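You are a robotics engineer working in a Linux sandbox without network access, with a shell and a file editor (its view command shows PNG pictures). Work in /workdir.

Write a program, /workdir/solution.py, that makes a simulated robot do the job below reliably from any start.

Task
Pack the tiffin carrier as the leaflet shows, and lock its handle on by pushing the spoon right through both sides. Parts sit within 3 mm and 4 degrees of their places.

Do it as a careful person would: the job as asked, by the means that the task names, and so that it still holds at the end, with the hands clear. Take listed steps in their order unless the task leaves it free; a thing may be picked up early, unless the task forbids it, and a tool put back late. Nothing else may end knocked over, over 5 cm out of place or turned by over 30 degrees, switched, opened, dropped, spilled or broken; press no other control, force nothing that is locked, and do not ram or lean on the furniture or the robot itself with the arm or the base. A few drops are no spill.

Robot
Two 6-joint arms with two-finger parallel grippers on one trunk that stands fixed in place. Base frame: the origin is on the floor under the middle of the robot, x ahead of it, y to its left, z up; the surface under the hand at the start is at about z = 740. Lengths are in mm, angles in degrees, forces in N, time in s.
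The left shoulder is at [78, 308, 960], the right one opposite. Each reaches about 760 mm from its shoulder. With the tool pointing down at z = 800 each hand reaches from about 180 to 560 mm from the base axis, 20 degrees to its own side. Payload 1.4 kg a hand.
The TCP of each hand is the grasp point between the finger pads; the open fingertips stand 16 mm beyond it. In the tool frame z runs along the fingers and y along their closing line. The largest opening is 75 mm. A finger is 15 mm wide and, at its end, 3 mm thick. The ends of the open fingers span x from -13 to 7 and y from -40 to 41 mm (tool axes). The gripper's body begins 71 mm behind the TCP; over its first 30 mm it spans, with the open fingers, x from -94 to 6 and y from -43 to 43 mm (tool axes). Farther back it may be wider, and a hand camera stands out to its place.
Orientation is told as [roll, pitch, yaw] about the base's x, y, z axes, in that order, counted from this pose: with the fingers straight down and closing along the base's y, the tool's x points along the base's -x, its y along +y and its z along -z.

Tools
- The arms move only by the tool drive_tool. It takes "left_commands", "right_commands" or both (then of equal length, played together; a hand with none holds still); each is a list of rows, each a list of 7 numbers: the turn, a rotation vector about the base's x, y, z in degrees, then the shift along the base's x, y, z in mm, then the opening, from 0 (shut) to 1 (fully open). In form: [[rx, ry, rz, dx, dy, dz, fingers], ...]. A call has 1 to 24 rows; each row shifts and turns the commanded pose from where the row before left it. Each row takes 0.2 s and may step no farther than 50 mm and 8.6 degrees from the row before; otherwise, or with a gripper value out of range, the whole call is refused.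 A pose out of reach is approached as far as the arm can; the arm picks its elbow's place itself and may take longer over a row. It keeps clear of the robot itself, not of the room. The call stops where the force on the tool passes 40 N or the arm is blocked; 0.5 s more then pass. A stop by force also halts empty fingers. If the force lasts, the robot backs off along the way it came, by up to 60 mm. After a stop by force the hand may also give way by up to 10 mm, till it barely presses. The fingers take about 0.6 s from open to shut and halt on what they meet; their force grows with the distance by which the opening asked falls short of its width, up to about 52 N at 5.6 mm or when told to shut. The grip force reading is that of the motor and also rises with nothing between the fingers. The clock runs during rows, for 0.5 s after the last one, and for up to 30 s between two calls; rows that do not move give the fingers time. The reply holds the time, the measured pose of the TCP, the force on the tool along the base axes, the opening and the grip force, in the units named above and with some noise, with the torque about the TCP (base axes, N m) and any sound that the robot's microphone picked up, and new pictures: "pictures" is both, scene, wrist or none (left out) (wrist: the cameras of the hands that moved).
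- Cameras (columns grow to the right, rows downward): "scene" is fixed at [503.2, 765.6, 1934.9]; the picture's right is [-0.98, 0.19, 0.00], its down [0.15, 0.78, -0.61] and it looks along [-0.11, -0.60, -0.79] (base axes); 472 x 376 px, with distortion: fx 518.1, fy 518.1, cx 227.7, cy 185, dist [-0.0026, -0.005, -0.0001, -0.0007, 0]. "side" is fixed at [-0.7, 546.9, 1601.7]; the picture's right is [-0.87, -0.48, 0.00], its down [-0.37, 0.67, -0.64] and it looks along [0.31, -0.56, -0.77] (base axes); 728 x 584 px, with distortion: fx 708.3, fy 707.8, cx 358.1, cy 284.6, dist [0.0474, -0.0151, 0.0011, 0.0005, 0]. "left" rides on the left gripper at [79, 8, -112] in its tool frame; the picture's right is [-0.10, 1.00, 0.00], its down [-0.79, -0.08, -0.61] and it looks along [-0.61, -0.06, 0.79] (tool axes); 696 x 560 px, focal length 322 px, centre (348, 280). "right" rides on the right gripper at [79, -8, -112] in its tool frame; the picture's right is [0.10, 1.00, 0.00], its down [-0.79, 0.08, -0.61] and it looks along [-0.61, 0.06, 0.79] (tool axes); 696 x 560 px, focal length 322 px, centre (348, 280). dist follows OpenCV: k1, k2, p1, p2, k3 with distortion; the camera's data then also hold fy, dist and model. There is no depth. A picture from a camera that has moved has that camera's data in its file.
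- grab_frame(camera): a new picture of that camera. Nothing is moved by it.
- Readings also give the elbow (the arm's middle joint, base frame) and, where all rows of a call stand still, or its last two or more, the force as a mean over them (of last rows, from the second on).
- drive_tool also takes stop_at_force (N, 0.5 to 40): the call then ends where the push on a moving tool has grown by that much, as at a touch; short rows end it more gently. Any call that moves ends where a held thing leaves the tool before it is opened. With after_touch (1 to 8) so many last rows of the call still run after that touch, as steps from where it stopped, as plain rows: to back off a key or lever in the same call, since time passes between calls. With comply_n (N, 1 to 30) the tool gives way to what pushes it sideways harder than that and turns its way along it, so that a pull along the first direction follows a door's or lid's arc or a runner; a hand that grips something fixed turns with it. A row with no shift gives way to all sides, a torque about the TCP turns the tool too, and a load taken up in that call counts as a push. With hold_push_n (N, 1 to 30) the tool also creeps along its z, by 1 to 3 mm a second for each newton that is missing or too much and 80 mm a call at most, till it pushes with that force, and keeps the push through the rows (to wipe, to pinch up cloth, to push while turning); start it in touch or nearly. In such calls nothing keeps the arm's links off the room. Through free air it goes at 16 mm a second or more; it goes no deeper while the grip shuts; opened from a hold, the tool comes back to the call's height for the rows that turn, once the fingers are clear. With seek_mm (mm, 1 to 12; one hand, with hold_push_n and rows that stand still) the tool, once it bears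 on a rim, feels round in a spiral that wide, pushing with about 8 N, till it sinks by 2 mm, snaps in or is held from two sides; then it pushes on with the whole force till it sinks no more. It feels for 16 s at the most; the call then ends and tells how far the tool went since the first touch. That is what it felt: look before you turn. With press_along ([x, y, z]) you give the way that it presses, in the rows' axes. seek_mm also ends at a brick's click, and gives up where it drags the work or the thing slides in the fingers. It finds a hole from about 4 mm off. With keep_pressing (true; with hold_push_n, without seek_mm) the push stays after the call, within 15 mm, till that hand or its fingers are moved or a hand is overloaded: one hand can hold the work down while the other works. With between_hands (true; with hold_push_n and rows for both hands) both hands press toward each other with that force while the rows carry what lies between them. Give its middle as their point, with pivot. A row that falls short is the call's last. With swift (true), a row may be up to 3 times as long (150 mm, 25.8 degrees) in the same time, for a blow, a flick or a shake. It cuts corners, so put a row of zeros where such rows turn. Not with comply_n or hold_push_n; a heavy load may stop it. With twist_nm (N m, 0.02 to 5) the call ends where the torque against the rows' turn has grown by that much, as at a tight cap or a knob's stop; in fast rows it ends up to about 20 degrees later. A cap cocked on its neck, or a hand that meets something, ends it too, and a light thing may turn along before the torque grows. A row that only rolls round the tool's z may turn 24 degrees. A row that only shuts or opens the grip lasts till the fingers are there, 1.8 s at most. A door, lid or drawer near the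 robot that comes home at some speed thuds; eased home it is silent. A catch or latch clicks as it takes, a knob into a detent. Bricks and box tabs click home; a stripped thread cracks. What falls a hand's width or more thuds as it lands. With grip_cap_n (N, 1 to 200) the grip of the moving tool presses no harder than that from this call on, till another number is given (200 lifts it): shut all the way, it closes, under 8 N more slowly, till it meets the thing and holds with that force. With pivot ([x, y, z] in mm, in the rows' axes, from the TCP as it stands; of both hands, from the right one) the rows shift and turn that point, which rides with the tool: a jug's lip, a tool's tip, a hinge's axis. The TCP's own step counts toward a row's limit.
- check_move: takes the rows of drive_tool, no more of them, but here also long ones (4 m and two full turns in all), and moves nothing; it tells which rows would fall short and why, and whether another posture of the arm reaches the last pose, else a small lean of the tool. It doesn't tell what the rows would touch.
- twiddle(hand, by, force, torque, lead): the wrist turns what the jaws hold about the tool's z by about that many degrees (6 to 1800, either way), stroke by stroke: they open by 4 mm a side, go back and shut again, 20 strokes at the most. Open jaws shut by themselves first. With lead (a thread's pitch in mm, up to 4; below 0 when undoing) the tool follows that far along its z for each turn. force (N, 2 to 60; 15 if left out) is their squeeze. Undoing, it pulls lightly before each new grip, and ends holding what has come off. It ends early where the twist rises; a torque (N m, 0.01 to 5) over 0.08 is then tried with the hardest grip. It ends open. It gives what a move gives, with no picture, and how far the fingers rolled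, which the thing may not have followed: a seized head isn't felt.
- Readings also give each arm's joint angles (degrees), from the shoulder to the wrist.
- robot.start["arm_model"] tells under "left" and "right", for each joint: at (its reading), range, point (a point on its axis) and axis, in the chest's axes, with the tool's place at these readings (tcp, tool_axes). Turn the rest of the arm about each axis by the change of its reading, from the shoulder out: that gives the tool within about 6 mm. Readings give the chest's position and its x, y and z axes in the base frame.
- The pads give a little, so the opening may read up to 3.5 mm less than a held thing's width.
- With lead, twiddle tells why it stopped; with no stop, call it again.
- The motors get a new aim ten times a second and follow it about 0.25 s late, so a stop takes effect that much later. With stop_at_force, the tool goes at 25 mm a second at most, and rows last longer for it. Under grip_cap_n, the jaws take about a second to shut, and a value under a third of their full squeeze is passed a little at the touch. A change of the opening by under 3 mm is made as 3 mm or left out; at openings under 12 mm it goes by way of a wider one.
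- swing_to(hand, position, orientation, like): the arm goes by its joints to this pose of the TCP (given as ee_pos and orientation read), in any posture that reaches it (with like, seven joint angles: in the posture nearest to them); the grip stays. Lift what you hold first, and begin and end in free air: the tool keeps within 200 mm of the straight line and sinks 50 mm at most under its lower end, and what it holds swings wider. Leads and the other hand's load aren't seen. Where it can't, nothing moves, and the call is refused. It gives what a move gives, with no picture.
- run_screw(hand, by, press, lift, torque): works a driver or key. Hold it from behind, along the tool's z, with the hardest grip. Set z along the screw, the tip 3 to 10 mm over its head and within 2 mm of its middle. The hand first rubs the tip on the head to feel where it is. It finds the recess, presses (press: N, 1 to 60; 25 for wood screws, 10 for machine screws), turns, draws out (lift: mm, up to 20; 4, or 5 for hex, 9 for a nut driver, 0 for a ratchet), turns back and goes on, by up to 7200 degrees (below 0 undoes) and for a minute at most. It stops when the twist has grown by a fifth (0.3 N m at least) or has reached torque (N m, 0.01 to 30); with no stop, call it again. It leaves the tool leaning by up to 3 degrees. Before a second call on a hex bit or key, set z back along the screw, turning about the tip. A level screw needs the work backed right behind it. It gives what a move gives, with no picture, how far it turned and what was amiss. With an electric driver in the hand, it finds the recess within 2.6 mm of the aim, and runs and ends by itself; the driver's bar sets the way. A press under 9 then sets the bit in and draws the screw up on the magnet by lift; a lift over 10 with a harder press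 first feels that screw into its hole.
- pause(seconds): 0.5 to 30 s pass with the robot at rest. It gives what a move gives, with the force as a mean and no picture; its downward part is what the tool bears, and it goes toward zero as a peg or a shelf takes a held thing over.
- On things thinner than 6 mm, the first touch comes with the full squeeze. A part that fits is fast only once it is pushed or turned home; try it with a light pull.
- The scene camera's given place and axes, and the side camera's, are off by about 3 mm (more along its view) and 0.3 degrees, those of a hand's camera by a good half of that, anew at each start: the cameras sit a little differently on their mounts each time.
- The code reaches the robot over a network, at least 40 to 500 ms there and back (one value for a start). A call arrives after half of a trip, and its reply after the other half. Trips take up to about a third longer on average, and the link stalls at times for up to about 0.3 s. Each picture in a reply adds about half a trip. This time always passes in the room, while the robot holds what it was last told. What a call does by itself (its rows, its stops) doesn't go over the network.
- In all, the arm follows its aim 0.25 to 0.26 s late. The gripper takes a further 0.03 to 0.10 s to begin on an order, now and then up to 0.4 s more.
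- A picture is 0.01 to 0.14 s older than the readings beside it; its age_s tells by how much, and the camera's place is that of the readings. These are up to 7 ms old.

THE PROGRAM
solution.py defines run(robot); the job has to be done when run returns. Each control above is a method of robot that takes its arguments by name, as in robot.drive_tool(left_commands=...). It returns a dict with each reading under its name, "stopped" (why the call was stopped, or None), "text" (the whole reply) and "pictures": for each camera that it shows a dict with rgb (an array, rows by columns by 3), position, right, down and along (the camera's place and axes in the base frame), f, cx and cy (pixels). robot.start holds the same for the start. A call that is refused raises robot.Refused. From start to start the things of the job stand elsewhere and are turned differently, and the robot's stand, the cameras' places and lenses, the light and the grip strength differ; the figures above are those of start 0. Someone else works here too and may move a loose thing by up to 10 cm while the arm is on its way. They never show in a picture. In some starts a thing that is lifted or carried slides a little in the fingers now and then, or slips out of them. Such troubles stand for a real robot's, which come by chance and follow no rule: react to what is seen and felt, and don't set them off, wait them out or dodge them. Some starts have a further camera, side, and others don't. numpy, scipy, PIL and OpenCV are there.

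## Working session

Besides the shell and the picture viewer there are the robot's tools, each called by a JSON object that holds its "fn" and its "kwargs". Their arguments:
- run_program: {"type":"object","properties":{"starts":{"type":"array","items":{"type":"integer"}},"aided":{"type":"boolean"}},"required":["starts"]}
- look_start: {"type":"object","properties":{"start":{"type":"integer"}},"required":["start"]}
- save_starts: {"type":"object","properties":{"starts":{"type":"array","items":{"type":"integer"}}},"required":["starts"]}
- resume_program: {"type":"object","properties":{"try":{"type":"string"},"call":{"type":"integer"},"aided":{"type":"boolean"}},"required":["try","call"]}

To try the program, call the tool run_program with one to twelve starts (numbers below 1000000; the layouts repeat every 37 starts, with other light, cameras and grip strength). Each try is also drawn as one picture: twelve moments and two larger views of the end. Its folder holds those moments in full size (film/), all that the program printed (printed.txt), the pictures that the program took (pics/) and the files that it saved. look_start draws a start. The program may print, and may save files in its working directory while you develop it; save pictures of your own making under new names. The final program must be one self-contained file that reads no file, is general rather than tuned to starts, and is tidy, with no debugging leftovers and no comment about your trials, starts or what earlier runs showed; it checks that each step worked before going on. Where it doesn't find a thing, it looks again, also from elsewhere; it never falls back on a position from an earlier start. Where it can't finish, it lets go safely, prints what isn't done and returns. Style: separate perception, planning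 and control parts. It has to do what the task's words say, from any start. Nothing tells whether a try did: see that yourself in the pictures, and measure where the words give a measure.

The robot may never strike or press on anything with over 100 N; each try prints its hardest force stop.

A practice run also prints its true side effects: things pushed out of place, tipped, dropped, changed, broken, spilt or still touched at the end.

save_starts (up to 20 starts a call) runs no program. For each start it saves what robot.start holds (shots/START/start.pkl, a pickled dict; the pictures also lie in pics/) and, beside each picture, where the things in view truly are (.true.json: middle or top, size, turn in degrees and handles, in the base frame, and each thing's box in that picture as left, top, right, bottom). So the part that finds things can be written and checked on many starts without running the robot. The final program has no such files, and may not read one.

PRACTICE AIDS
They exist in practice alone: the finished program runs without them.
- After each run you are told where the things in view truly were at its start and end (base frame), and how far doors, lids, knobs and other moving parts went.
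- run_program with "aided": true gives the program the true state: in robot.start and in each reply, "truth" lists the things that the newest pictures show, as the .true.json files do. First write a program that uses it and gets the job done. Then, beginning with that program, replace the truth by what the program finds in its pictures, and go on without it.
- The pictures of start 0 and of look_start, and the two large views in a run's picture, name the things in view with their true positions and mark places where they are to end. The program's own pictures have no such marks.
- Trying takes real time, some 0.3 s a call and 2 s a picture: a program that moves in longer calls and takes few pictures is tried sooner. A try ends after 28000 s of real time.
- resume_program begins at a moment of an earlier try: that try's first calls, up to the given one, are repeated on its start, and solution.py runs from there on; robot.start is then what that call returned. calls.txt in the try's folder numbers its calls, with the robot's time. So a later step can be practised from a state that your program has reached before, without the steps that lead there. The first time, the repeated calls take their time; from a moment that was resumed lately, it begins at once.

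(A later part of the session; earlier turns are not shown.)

```bash
cd /workdir && cat src/40*
```

```text
# =============================================================================
# Perception: finding things in the hand cameras' pictures
# =============================================================================


# Bounds on log(red / green), log(blue / green) and log(green), counted from the table's colour.
COLOURS = {"table": ((-0.45, -0.1, -1.2), (0.13, 0.3, 0.6)),
           "yellow": ((0.3, -2.0, -1.2), (0.85, -0.55, 0.9)),
           "green": ((-0.25, -0.9, -1.4), (0.28, -0.11, 0.25)),
           "red": ((0.62, -0.55, -1.8), (2.0, 0.3, 0.1)),
           "wood": ((0.38, -0.52, -1.0), (0.7, -0.17, 0.4)),
           "steel": ((0.14, -0.13, -0.5), (0.4, 0.2, 2.0)),
           "black": ((0.08, -0.2, -3.0), (0.5, 0.25, -0.3))}
LANDMARKS = ["rice tin", "spinach tin", "bean tin", "lid", "pickle cup"]
LIKELY = 0.3
# How far a thing may slide in the fingers, as a twist of the tool.
SLIDE = np.array([2 * DEG, 6 * DEG, 3 * DEG, 3, 0.2, 3])
KEPT_PICTURES = 7
GRID_STEP = 3
TABLE_GRID = np.moveaxis(np.mgrid[120:900:GRID_STEP, -660:460:GRID_STEP, 0:1], 0, -1)[:, :, 0]
TABLE_GRID = TABLE_GRID + UP * TABLE_TOP


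def sample(image, pixels):
    pixels = pixels.astype(np.float32)
    return cv2.remap(image, pixels[..., 0], pixels[..., 1], cv2.INTER_LINEAR,
                     borderMode=cv2.BORDER_REPLICATE)


class Picture:
    """One picture of a hand camera, with a mask of where its own gripper is not."""

    def __init__(self, arm, data, screens):
        self.arm, self.camera, self.screens = arm, arm.camera, screens
        self.rgb = np.asarray(data["rgb"])
        self.focal, self.centre = data["f"], np.array([data["cx"], data["cy"]]) - 0.5
        self.tones = cv2.GaussianBlur(np.sqrt(self.rgb.astype(np.float32) / 255), (0, 0), 0.7)
        free = np.ones(self.rgb.shape[:2], np.uint8)
        for solid in finger_solids(round(arm.opening)) + HAND_SOLIDS[:1]:
            pixels = self.project(apply(inverse(self.camera.local), solid.corners))
            cv2.fillConvexPoly(free, cv2.convexHull(pixels.astype(np.int32)), 0)
        free[[0, -1]] = free[:, [0, -1]] = 0
        self.free = cv2.erode(free, np.ones((11, 11), np.uint8))

    def project(self, points):
        """The pixels of points that are given in the camera's axes."""
        return points[..., :2] / np.maximum(points[..., 2:], 1.0) * self.focal + self.centre

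    def values(self, image, points):
        """What an image holds where these points (base frame) show."""
        pixels = self.project(apply(inverse(self.camera.place), points))
        pixels = np.rint(pixels.clip(0, np.array(self.free.shape[::-1]) - 1)).astype(int)
        return image[pixels[..., 1], pixels[..., 0]]

    def shows(self, points):
        return self.values(self.free, points) > 0

    def colours(self):
        """A mask for each colour; the table's own colour makes up for the light."""
        red, green, blue = cv2.split(np.log(cv2.GaussianBlur(self.rgb, (0, 0), 1.0) + np.float32(8)))
        shades = cv2.merge([red - green, blue - green, green])
        seen = self.values(shades, TABLE_GRID[::5, ::5])[self.shows(TABLE_GRID[::5, ::5])]
        table = np.array([-0.26, -0.04, 4.7])
        for width in (0.14, 0.08):
            like = seen[abs(seen - table)[:, :2].max(axis=1) < width]
            table = np.median(like, axis=0) if len(like) > 30 else table
        masks = {name: cv2.inRange(shades, table + low, table + high) > 0
                 for name, (low, high) in COLOURS.items()}
        return {**masks, **{"no " + name: ~mask for name, mask in masks.items()}}

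    def outline_pixels(self, place, samples):
        """The pixels and normals of outline samples, for a place in the camera's axes."""
        pixels = self.project(apply(place, samples[:, :3]))
        ahead = self.project(apply(place, samples[:, :3] + samples[:, 3:6])) - pixels
        return pixels, unit(ahead[:, ::-1] * [1, -1])

    def outline_strength(self, place, samples):
        """How strong the edges are close to an outline at that place (base frame)."""
        pixels, normals = self.outline_pixels(inverse(self.camera.place) @ place, samples)
        strengths = self.edge_strengths(pixels, normals, np.arange(-2.0, 3), samples[:, 6])
        shown = self.shows(apply(place, samples[:, :3]))
        return np.mean((np.minimum(strengths.max(axis=1), 0.1) - 0.03) * shown)

    def pixel_slopes(self, place, points, normals):
        """How far a twist of a thing at that place moves its points along these normals."""
        seen = apply(place, points)
        depth = seen[:, 2:]
        along = np.c_[normals, -(normals * seen[:, :2] / depth).sum(axis=1)] * self.focal / depth
        along = along @ place[:3, :3]
        return np.c_[np.cross(points, along), along]

    def edge_strengths(self, pixels, normals, offsets, ridges):
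        """How well a step in colour, or a bright ridge, shows across each outline sample."""
        normals = normals[:, None]
        places = pixels[:, None] + offsets[:, None] * normals
        along = normals[..., ::-1] * [1.2, -1.2]

        def tones(shift):
            return sum(sample(self.tones, places + shift * normals + k * along)
                       for k in (-1, 0, 1)) / 3

        steps = np.linalg.norm(tones(0.8) - tones(-0.8), axis=-1)
        if not ridges.any():
            return steps
        width = (ridges / 2 + 1.2)[:, None, None]
        middle, inside, outside = (tones(shift).min(axis=-1) for shift in (0, width, -width))
        crests = middle - (inside + outside) / 2 - 0.2 * abs(inside - outside)
        return np.where(ridges[:, None] > 0, 1.5 * np.maximum(crests, 0), steps)


class OutlineMatch:
    """The outline of a thing, laid on the edges of a picture near where it is expected."""

    STEP = 0.25
    EDGE = 0.05

    def __init__(self, picture, thing, samples, random):
        self.picture, self.thing, self.points = picture, thing, samples[:, :3]
        place, jacobian = thing.seen_from(picture.camera)
        pixels, self.normals = picture.outline_pixels(place, samples)
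        self.scales = picture.focal / apply(place, self.points)[:, 2]
        values, vectors = np.linalg.eigh(jacobian @ thing.belief.covariance @ jacobian.T)
        modes = (picture.pixel_slopes(place, self.points, self.normals)
                 @ (vectors * np.sqrt(np.maximum(values, 0))))
        self.doubt = np.linalg.norm(modes, axis=1).max()
        reach = min(3 * self.doubt + 3, 45)
        offsets = np.arange(-reach, reach, self.STEP)
        strengths = picture.edge_strengths(pixels, self.normals, offsets,
                                           samples[:, 6] * self.scales)
        shifts = self.search(modes, offsets, strengths, random)
        found, self.trust = self.nearest_edges(shifts, offsets, strengths)
        self.targets = pixels + found[:, None] * self.normals
        # Glints shift the edges, so an outline's size and form tell little of its distance and tilt.
        middle = self.points.mean(axis=0)
        size = np.linalg.norm(self.points.std(axis=0))
        ray = np.r_[0, 0, 0, middle - inverse(place)[:3, 3]] / size
        twists = np.c_[ray, adjoint(pose(middle)) * np.repeat([0.5 / size, 0.15], 3)]
        self.common_noise = twists @ twists.T

    def search(self, modes, offsets, strengths, random):
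        """The shifts of the samples under the likeliest motion, found from coarse to fine."""
        merits = (strengths ** 2 / (strengths ** 2 + 2 * self.EDGE ** 2)).astype(np.float32)
        merits *= strengths >= cv2.dilate(strengths, np.ones((1, 7)))
        rows = np.arange(len(modes))
        mean, scatter = np.zeros(6), 1.3 * np.eye(6)
        for blur in np.geomspace(max(self.doubt / 3, 0.8), 0.6, 4 + int(min(self.doubt, 6))):
            smooth = cv2.GaussianBlur(merits, (0, 1), blur / self.STEP) * 2.5 * blur / self.STEP
            tries = mean + random.standard_normal((500, 6)) @ scatter
            columns = np.rint((tries @ modes.T - offsets[0]) / self.STEP).astype(int)
            scores = (np.minimum(smooth, 1)[rows, columns.clip(0, len(offsets) - 1)].mean(axis=1)
                      - 0.006 * (tries ** 2).sum(axis=1))
            best = tries[np.argsort(scores)[-25:]]
            mean = best[-12:].mean(axis=0)
            scatter = np.linalg.cholesky(1.3 * np.cov(best.T) + 1e-6 * np.eye(6)).T
        return modes @ mean

    def nearest_edges(self, shifts, offsets, strengths):
        peaks = strengths * (strengths >= cv2.dilate(strengths, np.ones((1, 7))))
        trust = peaks ** 2 / (peaks ** 2 + self.EDGE ** 2)
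        nearness = np.exp(-0.5 * ((offsets - shifts[:, None]) / 1.3) ** 2)
        columns = (trust * nearness).argmax(axis=1)
        return offsets[columns], trust[np.arange(len(columns)), columns]

    def misses(self, place):
        pixels = self.picture.project(apply(place, self.points))
        return ((self.targets - pixels) * self.normals).sum(axis=1)

    def measure(self):
        place, jacobian = self.thing.seen_from(self.picture.camera)
        misses, noise = self.misses(place), np.hypot(0.4, 0.25 * self.scales)
        # Neighbouring samples share their errors, so many count for little more than a few.
        weights = self.trust / (noise ** 2 + misses ** 2) / (1 + self.trust.sum() / 40)
        return misses, weights, self.picture.pixel_slopes(place, self.points, self.normals), jacobian

    def support(self):
        """The share of the outline that lies on edges."""
        misses = self.misses(self.thing.seen_from(self.picture.camera)[0])
        return np.mean(self.trust * np.exp(-0.5 * (misses / np.hypot(0.6, 0.4 * self.scales)) ** 2))


def colour_map(pictures, colour, height):
    """Over the table's grid, the share of the pictures that show a colour at that height."""
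    plane, hits, views = TABLE_GRID + UP * height, 0.1, 0.3
    for picture in pictures:
        seen = picture.values(picture.free * (1 + picture.colours[colour]), plane)
        hits, views = hits + (seen == 2), views + (seen > 0)
    return (hits / views).astype(np.float32)


def likely_places(pictures, shape, height, allowed, count=3):
    """The poses at that height over the table at which a shape's colours match best."""
    key = shape.patches[0][1].mean(axis=0) * [1, 1, 0]
    yaws = range(0, shape.symmetry, 4) if shape.symmetry and shape is not FRAME else [0]
    scores = np.tile(allowed.astype(np.float32), (len(yaws), 1, 1))
    _, rows, columns = scores.shape
    for colour, points in shape.patches:
        hits = np.pad(colour_map(pictures, colour, height + points[:, 2].mean()), 80)
        for score, yaw in zip(scores, yaws):
            steps = np.rint(apply(yawed(yaw), points - key) / GRID_STEP).astype(int) + 80
            score *= sum(hits[i:i + rows, j:j + columns] for i, j, _ in steps) / len(steps)
    scores = gaussian_filter(scores, 0.8, mode=("wrap", "nearest", "nearest"), truncate=2)
    places = []
    while len(places) < count and scores.max() > 0.45 ** len(shape.patches):
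        turn, i, j = np.unravel_index(scores.argmax(), scores.shape)
        places.append(pose(TABLE_GRID[i, j] + UP * height, (0, 0, yaws[turn])) @ pose(-key))
        scores[:, max(i - 13, 0):i + 14, max(j - 13, 0):j + 14] = 0
    return places


class Scene:
    """What is known of the arms, the table and the things, and how pictures add to it."""

    def __init__(self, start):
        self.belief, self.random = Belief(), np.random.default_rng(0)
        self.arms = {side: Arm(self.belief, side, start) for side in ("left", "right")}
        self.things = {name: Thing(self.belief, name) for name in SHAPES}
        # Of the frame's two like ends, the one towards the right shoulder counts as +x.
        self.things["frame"].local = yawed(-120)
        self.viewpoints = itertools.cycle(
            [Body(self.belief, np.eye(4), np.zeros(6)) for _ in range(KEPT_PICTURES)])
        self.table = np.array([TABLE_GRID[0, 0, :2], TABLE_GRID[-1, -1, :2]])

    def stack(self, base=None):
        """A thing, by default the frame, and all that has been packed into it, from the bottom up."""
        base = base or self.things["frame"]
        return [base] + sorted((thing for thing in self.things.values() if thing.parent is base),
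                               key=lambda part: part.local[2, 3])

    def top_of(self, thing):
        """The highest large part that has been packed into a thing, or else the thing itself."""
        return [thing, *(part for part in self.stack(thing) if part.shape.radius > 25)][-1]

    def gripped(self, thing, arm, grip):
        """Notes that the fingers have shut on a thing, and so have centred it between them."""
        point = thing.shape.patches[0][1].mean(axis=0) if thing.shape.symmetry == 0 else grip[:3, 3]

        def measure():
            place, jacobian = thing.seen_from(arm)
            miss = apply(inverse(grip), point) - apply(place, point)
            slopes = np.r_[np.cross(point, place[1, :3]), place[1, :3]]
            return miss[1:2], np.array([0.4 ** -2]), slopes[None], jacobian

        thing.attach(arm)
        thing.doubt([1.2 * DEG, 1.2 * DEG, 2 * DEG, 1, 3, 0.3],
                    about=pose(arm.place[:3, 3], UP * yaw_of(arm.place)))
        self.belief.update(measure)

    def settled(self, thing, height=0.0):
        """Notes that a thing stands level, at that height over the table."""
        def measure():
            place, jacobian = thing.locate()
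            misses = np.array([-place[2, 1], place[2, 0], TABLE_TOP + height - place[2, 3]])
            return (misses, spread(0.2, 0, 0, 0.3)[[0, 1, 5]] ** -2, np.eye(6)[[0, 1, 5]],
                    adjoint(inverse(place)) @ jacobian)

        self.belief.update(measure)

    def picture(self, side, data):
        self.arms[side].stands_at(camera_pose(data) @ inverse(self.arms[side].mount))
        screens = [(arm.place, finger_solids(round(arm.opening)) + HAND_SOLIDS + CAMERA_SOLIDS, 3)
                   for arm in self.arms.values() if arm.side != side]
        return Picture(self.arms[side], data, screens)

    def keep(self, picture):
        """Leaves the picture's viewpoint in the filter, for use after the arm has moved on."""
        viewpoint = next(self.viewpoints)
        viewpoint.restart(np.eye(4), np.zeros(6), picture.camera)
        viewpoint.attach(None)
        picture.camera = viewpoint

    def visible(self, picture, points, owner):
        """Which of these points (base frame) of a thing the picture shows."""
        shown = picture.shows(points)
        shown[shown] = self.unhidden(picture.camera.place[:3, 3], points[shown], owner, picture.screens)
        return shown

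    def unhidden(self, eye, points, owner, screens=()):
        """Which of these points of a thing no thing or further screen hides from the eye."""
        shown = np.ones(len(points), bool)
        things = [(thing.place, thing.shape.solids, -0.5 if thing is owner else 0.5)
                  for thing in self.things.values() if thing.found or thing is owner]
        for place, solids, margin in [*things, *screens]:
            to_local = inverse(place)
            local_eye, local = apply(to_local, eye), apply(to_local, points)
            for solid in solids:
                if shown.any():
                    shown[shown] = ~solid.hides(local_eye, local[shown], margin)
        return shown

    def fit(self, picture, thing):
        """Corrects the estimate by a thing's outline; gives its support, or None if unseen."""
        outline, match = thing.shape.outline, None
        for attempt in range(3):
            samples = outline[self.visible(picture, apply(thing.place, outline[:, :3]), thing)]
            if len(samples) < 18:
                return None
            before = self.belief.covariance
            match = OutlineMatch(picture, thing, samples, self.random)
            self.belief.update(match.measure, match.common_noise)
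            if match.doubt < 3 or attempt == 2:
                break
            self.belief.covariance += (before - self.belief.covariance) * (2.5 / match.doubt) ** 2
        return match.support()

    def colour_match(self, picture, thing):
        """How well a thing's colours show where it is thought to be; None if it is hidden."""
        shares = []
        for colour, points in thing.shape.patches:
            points = apply(thing.place, points)
            shown = self.visible(picture, points, thing)
            if shown.mean() > 0.3:
                shares.append(picture.values(picture.colours[colour], points[shown]).mean())
            elif not shares:
                return None
        return np.prod(shares) + 0.01

    def track(self, picture, thing):
        """Looks for a thing where it is thought to be; gives the match's merit, if it shows."""
        start = self.belief.saved()
        merit = self.fit(picture, thing)
        if merit is not None and not thing.holder:
            colours = self.colour_match(picture, thing)
            merit *= 0.9 if colours is None else min(1, 0.5 + colours)
        if (merit or 0) < LIKELY:
            self.belief.restore(start)
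        return merit

    def follow(self, picture, thing):
        """Tracks a thing and what is in it; it may have been pushed, or have slid in the fingers."""
        start, trials = self.belief.saved(), []
        for handicap in (0, 0.15):
            merits = {part.name: self.track(picture, part) for part in self.stack(thing)[::-1]}
            seen = np.array([merit for merit in merits.values() if merit is not None])
            trials.append((np.maximum(seen - LIKELY, 0).sum() - handicap, merits, self.belief.saved()))
            if (seen > 0.75).all():
                break
            self.belief.restore(start)
            if thing.holder:
                thing.doubt(SLIDE, about=thing.parent.place)
            else:
                thing.doubt(spread(0, 5, 6, 0))
        _, merits, best = max(trials, key=lambda trial: trial[0])
        self.belief.restore(best)
        return merits

    def observe(self, picture):
        """Tracks all known things: the round ones first, and of them the nearest."""
        eye, merits = picture.camera.place[:3, 3], {}
        known = [thing for thing in self.things.values()
                 if thing.found and not isinstance(thing.parent, Thing)]
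        for thing in sorted(known, key=lambda thing: (self.top_of(thing).shape.symmetry,
                                                      math.dist(thing.place[:3, 3], eye))):
            merits.update(self.follow(picture, thing))
            top = self.top_of(thing)
            merit = max(merits[part.name] or 0 for part in (thing, top))
            if merit >= LIKELY or thing.holder:
                thing.missing = False
            elif merit and (self.colour_match(picture, top) or 1) < 0.2:
                thing.missing = True
        return merits

    def sight(self, picture, thing, place):
        """Corrects the estimate so that the thing shows about where that place does now."""
        key = np.tile(thing.shape.patches[0][1].mean(axis=0), (2, 1))
        target = picture.project(apply(inverse(picture.camera.place) @ place, key[0]))

        def measure():
            seen, jacobian = thing.seen_from(picture.camera)
            noise = np.hypot(2, 3 * picture.focal / seen[2, 3])
            return (target - picture.project(apply(seen, key[0])), np.full(2, noise ** -2),
                    picture.pixel_slopes(seen, key, np.eye(2)), jacobian)

        self.belief.update(measure)

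    def free_spots(self, thing):
        """The cells of the table's grid at which no other thing stands."""
        spots = TABLE_GRID[..., :2]
        free = ((spots > self.table[0] - 10) & (spots < self.table[1] + 10)).all(axis=-1)
        for other in self.things.values():
            if other.found and other is not thing and not other.parent:
                free &= (np.linalg.norm(spots - other.place[:2, 3], axis=-1)
                         > other.shape.radius + thing.shape.radius - 15)
        return free

    def search(self, pictures, thing):
        """Looks for a thing anywhere on the table; gives the weight of evidence found."""
        start, best, evidence = self.belief.saved(), None, 0.15
        top, last = self.top_of(thing), thing.place
        rise = top.place[2, 3] - last[2, 3]
        places = [place for height in ((REST_HEIGHT, 0) if thing.shape is SPOON else (rise,))
                  for place in likely_places(pictures, top.shape, height, self.free_spots(thing))]
        for place in places:
            points = apply(place, top.shape.patches[0][1])
            views = sorted(pictures, reverse=True, key=lambda picture: (
                picture.shows(points).mean() ** 2 / math.dist(picture.camera.place[:3, 3], points[0])))
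            if thing.missing:
                thing.restart(shifted(place, -rise * UP), spread(0.1, 3, 60, 0.2))
            self.sight(views[0], top, place)
            if thing.shape is FRAME:
                self.fit(views[0], top)
                self.turn_uprights(views, thing, yaw_of(last))
            merits = [self.track(picture, part) for picture in views for part in {top: 0, thing: 0}]
            total = sum(merit - LIKELY for merit in merits if merit is not None)
            if total > evidence:
                best, evidence = self.belief.saved(), total
            self.belief.restore(start)
        if not best:
            return 0
        self.belief.restore(best)
        thing.found, thing.missing = True, False
        return evidence

    @staticmethod
    def turn_uprights(pictures, frame, last_yaw):
        """Turns the frame about its round base till its uprights lie on edges."""
        places = [pose(frame.place[:3, 3], UP * (last_yaw + turn)) for turn in range(-90, 90, 2)]
        frame.restart(max(places, key=lambda place: sum(
            picture.outline_strength(place, mirrored(UPRIGHT, 0)) for picture in pictures)),
            spread(0.1, 3, 3, 0.2))

    def calibrate(self, picture):
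        """Finds the bulk of an arm's errors from the plainest things in its first picture."""
        start, trials = self.belief.saved(), []
        things = [self.things[name] for name in LANDMARKS]
        known = [thing.found for thing in things]
        for first in range(len(things)):
            evidence = sum(self.search([picture], thing) for thing in things[first:] + things[:first])
            trials.append((evidence, self.belief.saved(), [thing.found for thing in things]))
            self.belief.restore(start)
            for thing, found in zip(things, known):
                thing.found, thing.missing = found, not found
        _, best, known = max(trials, key=lambda trial: trial[0])
        self.belief.restore(best)
        self.belief.covariance += 0.03 * start[1]
        for thing, found in zip(things, known):
            thing.found, thing.missing = found, not found
            thing.doubt(spread(0, 0, 1.5, 0))

    def measure_table(self, pictures):
        """Finds the table's bounds; walls stand at its far and right edges."""
        seen = cv2.morphologyEx(np.uint8(colour_map(pictures, "table", 0) > 0.5),
                                cv2.MORPH_OPEN, np.ones((7, 7)))
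        _, _, boxes, _ = cv2.connectedComponentsWithStats(seen)
        j, i, columns, rows, _ = max(boxes[1:], key=lambda box: box[4])
        self.table = np.array([TABLE_GRID[i, j, :2], TABLE_GRID[i + rows - 1, j + columns - 1, :2]])
```

```bash
cd /workdir && cat src/50*
```

```text
# =============================================================================
# Planning
# =============================================================================

ROOM_ROUND_FRAME = 128
NESTING_PLAY = 1.2
HANDY, AWKWARD = 24, 42


class Trouble(Exception):
    """A step cannot go on as planned."""


class Workspace:
    """The room that one hand has among the things, the walls and the other arm."""

    def __init__(self, scene, side, ignored=()):
        self.arm, self.random = scene.arms[side], scene.random
        self.walls = scene.table[0, 0] + 640, scene.table[0, 1] + 3
        self.obstacles = [(inverse(thing.place), solid) for thing in scene.things.values()
                          if thing.found and thing.holder != side and thing not in ignored
                          for solid in thing.shape.solids]
        self.obstacles += [(np.eye(4), solid) for solid in TRUNK_SOLIDS]
        for arm in scene.arms.values():
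            self.obstacles += [(inverse(arm.shoulder.place), solid) for solid in SHOULDER_SOLIDS]
            if arm is not self.arm and arm not in ignored:
                hand = apply(arm.place, hand_balls(round(arm.opening))[::2, :3])
                forearm = arm.chain.balls(arm.joints[None])[0]
                self.obstacles += [(np.eye(4), Balls(hand, 35)), (np.eye(4), Balls(forearm, 65))]

    def clearance(self, tools, balls, joints=None):
        """For each tool pose, how far these balls, and the arm at these joints, stay clear."""
        points = balls[:, :3] @ tools[:, :3, :3].transpose(0, 2, 1) + tools[:, None, :3, 3]
        radii = balls[:, 3]
        if joints is not None:
            forearm = apply(self.arm.base, self.arm.chain.balls(joints))
            points = np.concatenate([points, forearm], axis=1)
            radii = np.r_[radii, np.full(forearm.shape[1], Chain.BALL_RADIUS)]
        gaps = np.minimum(points[..., 2] - TABLE_TOP,
                          np.minimum(self.walls[0] - points[..., 0], points[..., 1] - self.walls[1]))
        gaps = np.minimum(gaps - radii, 40).min(axis=1)
        low, high = (points - radii[:, None]).min(axis=1), (points + radii[:, None]).max(axis=1)
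        for to_local, solid in self.obstacles:
            corners = apply(inverse(to_local), solid.corners)
            near = np.maximum(corners.min(axis=0) - high, low - corners.max(axis=0)).max(axis=1) < gaps
            if near.any():
                distances = solid.distance(apply(to_local, points[near].reshape(-1, 3)))
                gaps[near] = np.minimum(gaps[near], (distances.reshape(-1, len(radii)) - radii).min(axis=1))
        return gaps

    def cost(self, tools, opening):
        """How awkward each tool pose is; infinite where it is out of reach or meets something."""
        joints, room = self.arm.true_joints(tools)
        costs, usable = np.full(len(tools), np.inf), room > 3
        if usable.any():
            gaps = self.clearance(tools[usable], hand_balls(opening), joints[usable])
            costs[usable] = (np.where(gaps > 0, 30 / (abs(gaps) + 3), np.inf) + 40 / room[usable]
                             + ((joints[usable, 4] - 90) / 45) ** 2)
        return costs


class Route:
    """A short way from one tool pose to another that is in reach and clear of everything.

    A stop on it is the tool's position, its turn about the vertical, and the share that is
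    done of the remaining turn. So a thing that is level at both ends stays level.
    """

    def __init__(self, space, start, goal, balls):
        self.space, self.start, self.balls = space, start, balls
        ends = np.array([start, goal])
        joints, rooms = space.arm.true_joints(ends)
        self.room, self.end_gaps = min(3, rooms.min() - 0.5), space.clearance(ends, balls, joints)
        sweep = ((joints[1] - joints[0]) * space.arm.chain.senses)[[0, 5]].sum()
        turn = yawed(-sweep) @ goal @ inverse(start)
        sweep += np.arctan2(turn[1, 0] - turn[0, 1], turn[0, 0] + turn[1, 1]) / DEG
        self.remainder = turn_of(yawed(-sweep) @ goal @ inverse(start))
        self.ends = np.array([[*start[:3, 3], 0, 0], [*goal[:3, 3], sweep, 1]])
        self.scales = np.array([1, 1, 1.3, 2, 2 * np.linalg.norm(self.remainder)])

    def tools(self, stops):
        turns = (Rotation.from_rotvec(stops[:, 3:4] * DEG * UP)
                 * Rotation.from_rotvec(stops[:, 4:] * DEG * self.remainder))
        tools = np.tile(np.eye(4), (len(stops), 1, 1))
        tools[:, :3, :3], tools[:, :3, 3] = turns.as_matrix() @ self.start[:3, :3], stops[:, :3]
        return tools

    def clear(self, stops, margin):
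        tools = self.tools(stops)
        joints, rooms = self.space.arm.true_joints(tools)
        away = np.linalg.norm((stops[:, None] - self.ends) * self.scales, axis=2)
        wanted = np.minimum((self.end_gaps - 2 + 0.1 * away).min(axis=1), margin)
        return (rooms > self.room) & (self.space.clearance(tools, self.balls, joints) > wanted)

    def random_stop(self):
        random = self.space.random
        stop = random.uniform(self.ends.min(axis=0) - (130, 130, 0, 50, 0),
                              self.ends.max(axis=0) + (100, 130, 0, 50, 0))
        stop[2] = random.uniform(self.ends[:, 2].min(), TABLE_TOP + 380)
        return stop

    def grow(self, tree, aim, margin):
        """Extends the nearest of a list of ways towards a stop; tells whether it got there."""
        way = tree[np.linalg.norm(([way[-1] for way in tree] - aim) * self.scales, axis=1).argmin()]
        leg = self.evenly([way[-1], aim], 16)[1:]
        count = np.r_[self.clear(leg, margin), False].argmin()
        tree += [[*way, stop] for stop in leg[:count]]
        return count == len(leg)

    def search(self, margin):
        """Grows ways from both ends at random till two meet; gives their stops, or None."""
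        outward, inward = [[self.ends[0]]], [[self.ends[1]]]
        for first, second in [(outward, inward), (inward, outward)] * 150:
            if self.grow(first, second[-1][-1], margin):
                return outward[-1] + inward[-1][-2::-1]
            self.grow(first, self.random_stop(), margin)
        return None

    def shortened(self, stops, margin):
        """Cuts corners at random, in all of a stop's numbers or in some, where that stays clear."""
        random, stops = self.space.random, self.evenly(stops, 16)
        for _ in range(70):
            first, last = np.sort(random.integers(-3, len(stops) + 3, 2).clip(0, len(stops) - 1))
            part = stops[first:last + 1]
            cut = np.where(random.random(5) < 0.7, np.linspace(part[0], part[-1], len(part)), part)
            if abs(cut - part).max() > 2 and self.clear(cut, margin).all():
                part[:] = cut
        return stops

    def evenly(self, stops, step):
        marks = np.r_[0, np.linalg.norm(np.diff(stops, axis=0) * self.scales, axis=1).cumsum()]
        even = np.linspace(0, marks[-1], 2 + int(marks[-1] / step))
        return np.array([np.interp(even, marks, values) for values in np.transpose(stops)]).T

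    def poses(self):
        for margin in (18, 12, 7):
            stops = self.search(margin)
            if stops:
                return self.tools(self.evenly(self.shortened(stops, margin), 26)[1:])
        raise Trouble("there is no clear way for the hand")


def grasp(tip, heading=0.0, tilt=0.0, lean=0.0):
    """The tool's pose with its fingertips here, tilted ahead and leaning aside."""
    return (pose(tip, (0, 0, heading)) @ pose(turn=(lean, 0, 0)) @ pose(turn=(0, -tilt, 0))
            @ FINGERS_DOWN @ pose((0, 0, -16)))


def backed_off(tools, distance):
    """The tool drawn back halfway between straight up and along its fingers."""
    return shifted(tools, distance * unit(UP - tools[..., :3, 2]))


def load_balls(thing, grip):
    """Small balls, in the tool's axes, on the outline of a thing held with this grip."""
    points = apply(inverse(grip), thing.shape.points)
    return np.c_[points, np.full(len(points), 2.0)]


class Hold:
    """How a kind of thing is held.

    Its grips are pairs of a penalty and the tool's pose in the thing's axes. Its spins are
    pairs of a penalty and a turn of the grip about the vertical through the pivot; where the
    thing is not round, the closing fingers turn it into line.
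    """

    def __init__(self, grips, width, mass, spins=None, pivot=(0, 0, 0), loose=14):
        self.penalties, self.grips = map(np.array, zip(*grips))
        self.spin_penalties, angles = zip(*(spins or [(0, angle) for angle in range(0, 360, 10)]))
        self.spins = np.array([pose(pivot, (0, 0, angle)) @ inverse(pose(pivot)) for angle in angles])
        self.width, self.wide, self.loose, self.mass = width, width + 18, width + loose, mass

    def fits(self, opening):
        """Whether shut fingers that stand this far apart have the thing between them."""
        return max(self.width - 6, 0.8) < opening < self.width + 8


def tin_hold(mass):
    return Hold([(((tilt - 10) / 9) ** 2,
                  grasp((tilt / 5 - 3, side * 51.2, 28.5 + abs(tilt) / 10), 0, tilt))
                 for side in (-1, 1) for tilt in (-20, -10, 0, 10, 20, 30, 40, 46, 52)], 3, mass)


CUP_HOLD = Hold([(((tilt - 12) / 16) ** 2, grasp((0, 0, 15), 0, tilt)) for tilt in range(-12, 49, 6)],
                42, 0.06, loose=8)
LID_HOLD = Hold([(((tilt - 12) / 14) ** 2, grasp((0, 0, 14), 0, tilt)) for tilt in range(-18, 46, 9)],
                21, 0.08)
HANDLE_HOLD = Hold([(((tilt - 24) / 14) ** 2, grasp((0, 0, 62), 0, tilt) @ pose((4, 0, 12)))
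                    for tilt in range(-16, 73, 8)], 15, 0.1,
                   [((skew / 10) ** 2, end + skew) for end in (0, 180) for skew in range(-40, 41, 10)])
SPOON_HOLD = Hold([(((tilt - 24) / 6) ** 2 + (lean / 10) ** 2 + (skew / 4) ** 2,
                    grasp((69, 0, 7), 180 + skew, tilt, lean) @ pose((3, 0, 6)))
                   for skew in (-40, -20, -6, 0, 6, 20, 40) for tilt in (16, 24, 32)
                   for lean in range(-32, 33, 8)], 31, 0.03, [(0, 0)])
FRAME_HOLD = Hold([(((tilt - 5) / 12) ** 2, grasp((end * 56.5, 0, 186), heading, tilt))
                   for end in (-1, 1) for heading in (-90, 90) for tilt in range(-10, 41, 10)],
                  3, 0.25, [(0, 0)])
HOLDS = {"frame": FRAME_HOLD, "rice tin": tin_hold(0.27), "spinach tin": tin_hold(0.22),
         "bean tin": tin_hold(0.21), "empty tin": tin_hold(0.08),
         "pickle cup": CUP_HOLD, "curd cup": CUP_HOLD,
         "lid": LID_HOLD, "handle": HANDLE_HOLD, "spoon": SPOON_HOLD}


class Target:
    """Where a thing is to go: level, at an offset from the foot of the stack or of a spot.

    Each of its ways lists the offsets, in its own axes, over which the thing may come in.
    """

    def __init__(self, offset, ways, yaws=range(0, 360, 5), below=None, frame=None):
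        self.offset, self.ways, self.yaws, self.below, self.frame = offset, ways, yaws, below, frame

    def place(self, shift=(0, 0, 0), yaw=0):
        foot = pose(UP * TABLE_TOP)
        if self.frame:
            # The parts nest with some play, which is used to keep them near the frame's axis.
            middle = self.below.place[:2, 3]
            inward = apply(self.frame.place, UP * self.offset[2])[:2] - middle
            middle = middle + unit(inward) * min(np.linalg.norm(inward), NESTING_PLAY)
            foot = pose((*middle, self.frame.place[2, 3]), UP * yaw_of(self.frame.place))
        return foot @ pose(np.add(self.offset, shift), UP * yaw)

    def entered_by(self, thing):
        """Whether a thing is on the last straight stretch to its place in the frame."""
        offset, entry = apply(inverse(self.place()), thing.place[:3, 3]), np.array(self.ways[-1][-1])
        nearest = entry * np.clip(offset @ entry / (entry @ entry), 0, 1)
        return bool(self.frame) and math.dist(offset, nearest) < 10


def packing_targets(things):
    """The leaflet's steps in their order. The spoon's bowl ends on the frame's +x side."""
    frame = below = things["frame"]
    targets, height = {}, FRAME_FLOOR
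    for name in ("rice tin", "spinach tin", "bean tin", "empty tin"):
        above = FRAME_HEIGHT + 15 - height
        ways = [[(0, side * 70, lift), (0, side * 30, lift), (0, 0, lift)]
                for lift in np.arange(16, above - 30, 35) for side in (-1, 1)]
        targets[name] = Target(UP * height, ways + [[UP * above]], below=below, frame=frame)
        below, height = things[name], height + TIN_PITCH
    for name, x in (("pickle cup", 24), ("curd cup", -24)):
        targets[name] = Target((x, 0, height - TIN_PITCH + TIN_FLOOR), [[UP * 50]], below=below, frame=frame)
    targets["lid"] = Target(UP * height, [[UP * 58]], below=below, frame=frame)
    targets["handle"] = Target(UP * HANDLE_SEAT, [[UP * 42]], (0, 180), frame, frame)
    targets["spoon"] = Target((17, 0, SPOON_SEAT), [[(150, 0, 0)]], (0,), frame, frame)
    return targets


Plan = collections.namedtuple("Plan", "cost side spin grip target yaw way", defaults=[None] * 6)
NO_PLAN = Plan(np.inf)


def cheapest(plans):
    return min(plans, key=lambda plan: plan.cost, default=NO_PLAN)


class Carry:
    """Plans how one hand takes a thing to a target, with the other arm out of the way."""

    def __init__(self, scene, side, thing):
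        self.side, self.thing, self.hold = side, thing, HOLDS[thing.name]
        ignored = [thing, *scene.arms.values()]
        self.space = Workspace(scene, side, ignored)
        self.load_space = Workspace(scene, side, ignored + scene.stack())

    def from_place(self, place, target):
        hold = self.hold
        opening = hold.loose if self.thing.parent else hold.wide
        tools = (place @ hold.spins[:, None] @ hold.grips).reshape(-1, 4, 4)
        costs = self.space.cost(tools, opening) + self.space.cost(backed_off(tools, 55), opening)
        costs = costs.reshape(len(hold.spins), -1) + np.add.outer(hold.spin_penalties, hold.penalties)
        return self.with_grips(hold.grips, target, costs.min(axis=0), hold.spins[costs.argmin(axis=0)])

    def with_grips(self, grips, target, grip_costs=(0.0,), spins=(None,)):
        tools = np.array([target.place(yaw=yaw) for yaw in target.yaws])[:, None] @ grips
        tools, loose, best = tools.reshape(-1, 4, 4), self.hold.loose, NO_PLAN
        costs = 2 * self.space.cost(tools, loose) + self.space.cost(backed_off(tools, 45), loose)
        costs = costs.reshape(-1, len(grips)) + grip_costs
        for turn, index in zip(*np.unravel_index(np.argsort(costs, axis=None)[:30], costs.shape)):
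            grip, yaw = grips[index], target.yaws[turn]
            for way in target.ways:
                entry = target.place(way[0])[:2, 3]
                cost = costs[turn, index] + way[0][2] / 20 + math.dist(entry, self.thing.place[:2, 3]) / 40
                if cost + 2 < best.cost:
                    cost += self.way_cost([target.place(shift, yaw) @ grip for shift in way], grip)
                    best = cheapest([best, Plan(cost, self.side, spins[index], grip, target, yaw, way)])
        return best

    def way_cost(self, tools, grip):
        gap = self.load_space.clearance(np.array(tools), load_balls(self.thing, grip)).min()
        return self.space.cost(np.array(tools), self.hold.width).max() + (30 / gap if gap > 6 else np.inf)


def plan_view(scene, side, thing, outline, direction, angle):
    """A tool pose from which a hand sees this outline of a thing, at that angle from a line."""
    points = apply(thing.place, outline[:, :3])
    middle = points.mean(axis=0)
    choices = np.array(list(itertools.product(range(-120, 121, 12), range(-10, 65, 12), (170, 210, 250, 300))))
    tools = np.array([grasp(middle, heading, tilt) @ pose((0.36 * distance - 79, 0, 128 - 0.93 * distance))
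                      for heading, tilt, distance in choices])
    eyes = (tools @ scene.arms[side].mount)[:, :3, 3]
    angles = np.arccos(abs(unit(eyes - middle) @ unit(direction))) / DEG
    costs = 3 * Workspace(scene, side).cost(tools, 75) + choices[:, 2] / 15 + abs(angles - angle) / 3
    if costs.min() == np.inf:
        raise Trouble(f"the {side} hand cannot get a view of the {thing.name}")
    return tools[min(np.argsort(costs)[:40], key=lambda index: (
        costs[index] - 25 * scene.unhidden(eyes[index], points, thing).mean()))]


def free_gaps(scene, spots, ignored):
    """How far each of these spots on the table is from its edges and from the things on it."""
    gaps = np.minimum(spots - scene.table[0], scene.table[1] - spots).min(axis=1) - 15
    points = np.c_[spots, np.full(len(spots), TABLE_TOP + 10)]
    for to_local, solid in Workspace(scene, "left", [*ignored, *scene.arms.values()]).obstacles:
        gaps = np.minimum(gaps, solid.distance(apply(to_local, points)))
    return gaps


def table_spots(scene, thing, stand):
    """Free spots away from the frame's stand where a thing can be set down, the handiest first."""
    spots = TABLE_GRID[::5, ::5, :2].reshape(-1, 2)
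    gaps = free_gaps(scene, spots, [thing]) - np.linalg.norm(thing.shape.points[:, :2], axis=1).max()
    free = (gaps > 10) & (np.linalg.norm(spots - stand, axis=1) > ROOM_ROUND_FRAME + 10)
    spots, gaps, chosen = spots[free], gaps[free], []
    for spot in spots[np.argsort(np.linalg.norm(spots - (350, 0), axis=1) + 2000 / gaps)]:
        if all(math.dist(spot, other) > 60 for other in chosen):
            chosen.append(spot)
    return [Target((*spot, 0), [[UP * 40]], range(0, 360, 15)) for spot in chosen[:10]]


def direct_carry(scene, thing, target):
    if thing.holder:
        return Carry(scene, thing.holder, thing).with_grips(inverse(thing.local)[None], target)
    return cheapest(Carry(scene, side, thing).from_place(thing.place, target) for side in scene.arms)


def plan_carry(scene, thing, target):
    """The best way to bring a thing to its target, or to a spot from where it can get there."""
    best = direct_carry(scene, thing, target)
    if best.cost < (np.inf if thing.holder else AWKWARD):
        return best
    for spot in table_spots(scene, thing, target.place()[:2, 3]):
        turns = [(yaw,) for yaw in spot.yaws] if thing.shape.symmetry else [spot.yaws]
        for yaws in turns:
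            first = direct_carry(scene, thing, Target(spot.offset, spot.ways, yaws))
            if first.cost + 10 < best.cost:
                onward = cheapest(Carry(scene, side, thing).from_place(spot.place(yaw=yaws[0]), target)
                                  for side in scene.arms)
                best = cheapest([best, first._replace(cost=first.cost + onward.cost)])
    if best.cost == np.inf:
        raise Trouble(f"no hand can bring the {thing.name} to its place")
    return best


def stand_costs(scene, places):
    """For each of these poses of the frame, how awkward the right hand's last steps would be."""
    tools = np.array([grasp((23, 0, 195), 180, 6), grasp((-23, 0, 145), 180, 36),
                      grasp((0, 0, 275), 180, 32), grasp((236, 0, 190), 180, 24),
                      grasp((236, 0, 190), 180, 24, -24)])
    space = Workspace(scene, "right", [*scene.arms.values(), *map(scene.things.get, HOLDS)])
    costs = space.cost((places[:, None] @ tools).reshape(-1, 4, 4), 31)
    return costs.reshape(len(places), -1).sum(axis=1)


def plan_stand(scene):
    """The next thing to move, with its target, to have the frame stand handy; None if it does."""
    frame = scene.things["frame"]
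    present = stand_costs(scene, frame.place[None])[0]
    if present < HANDY:
        return None
    movable = [thing for thing in map(scene.things.get, HOLDS)
               if thing.found and thing not in scene.stack() and thing.shape is not SPOON]
    spots = frame.place[:2, 3] + np.mgrid[-225:121:15, -210:211:15].reshape(2, -1).T
    reach = np.linalg.norm(spots - scene.arms["right"].shoulder.place[:2, 3], axis=1)
    spots = spots[(abs(reach - 400) < 80) & (free_gaps(scene, spots, movable + scene.stack()) > 70)]
    places = np.array([pose((*spot, TABLE_TOP), UP * yaw) for spot in spots for yaw in range(-140, -90, 8)])
    in_the_way = [[thing for thing in movable
                   if math.dist(thing.place[:2, 3], place[:2, 3]) < ROOM_ROUND_FRAME] for place in places]
    costs = (stand_costs(scene, places) + [10 * len(things) for things in in_the_way]
             + np.linalg.norm((places - frame.place)[:, :3, 3], axis=1) / 25)
    for index in np.argsort(costs)[:12]:
        if costs[index] + 8 < present:
            spot, (thing, *_) = places[index, :2, 3], in_the_way[index] + [frame]
            targets = ([Target((*spot, 0), [[UP * 25]], [yaw_of(places[index])])] if thing is frame
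                       else table_spots(scene, thing, spot))
            plan = cheapest(direct_carry(scene, thing, target) for target in targets)
            if plan.target:
                return thing, plan.target
    return None
```

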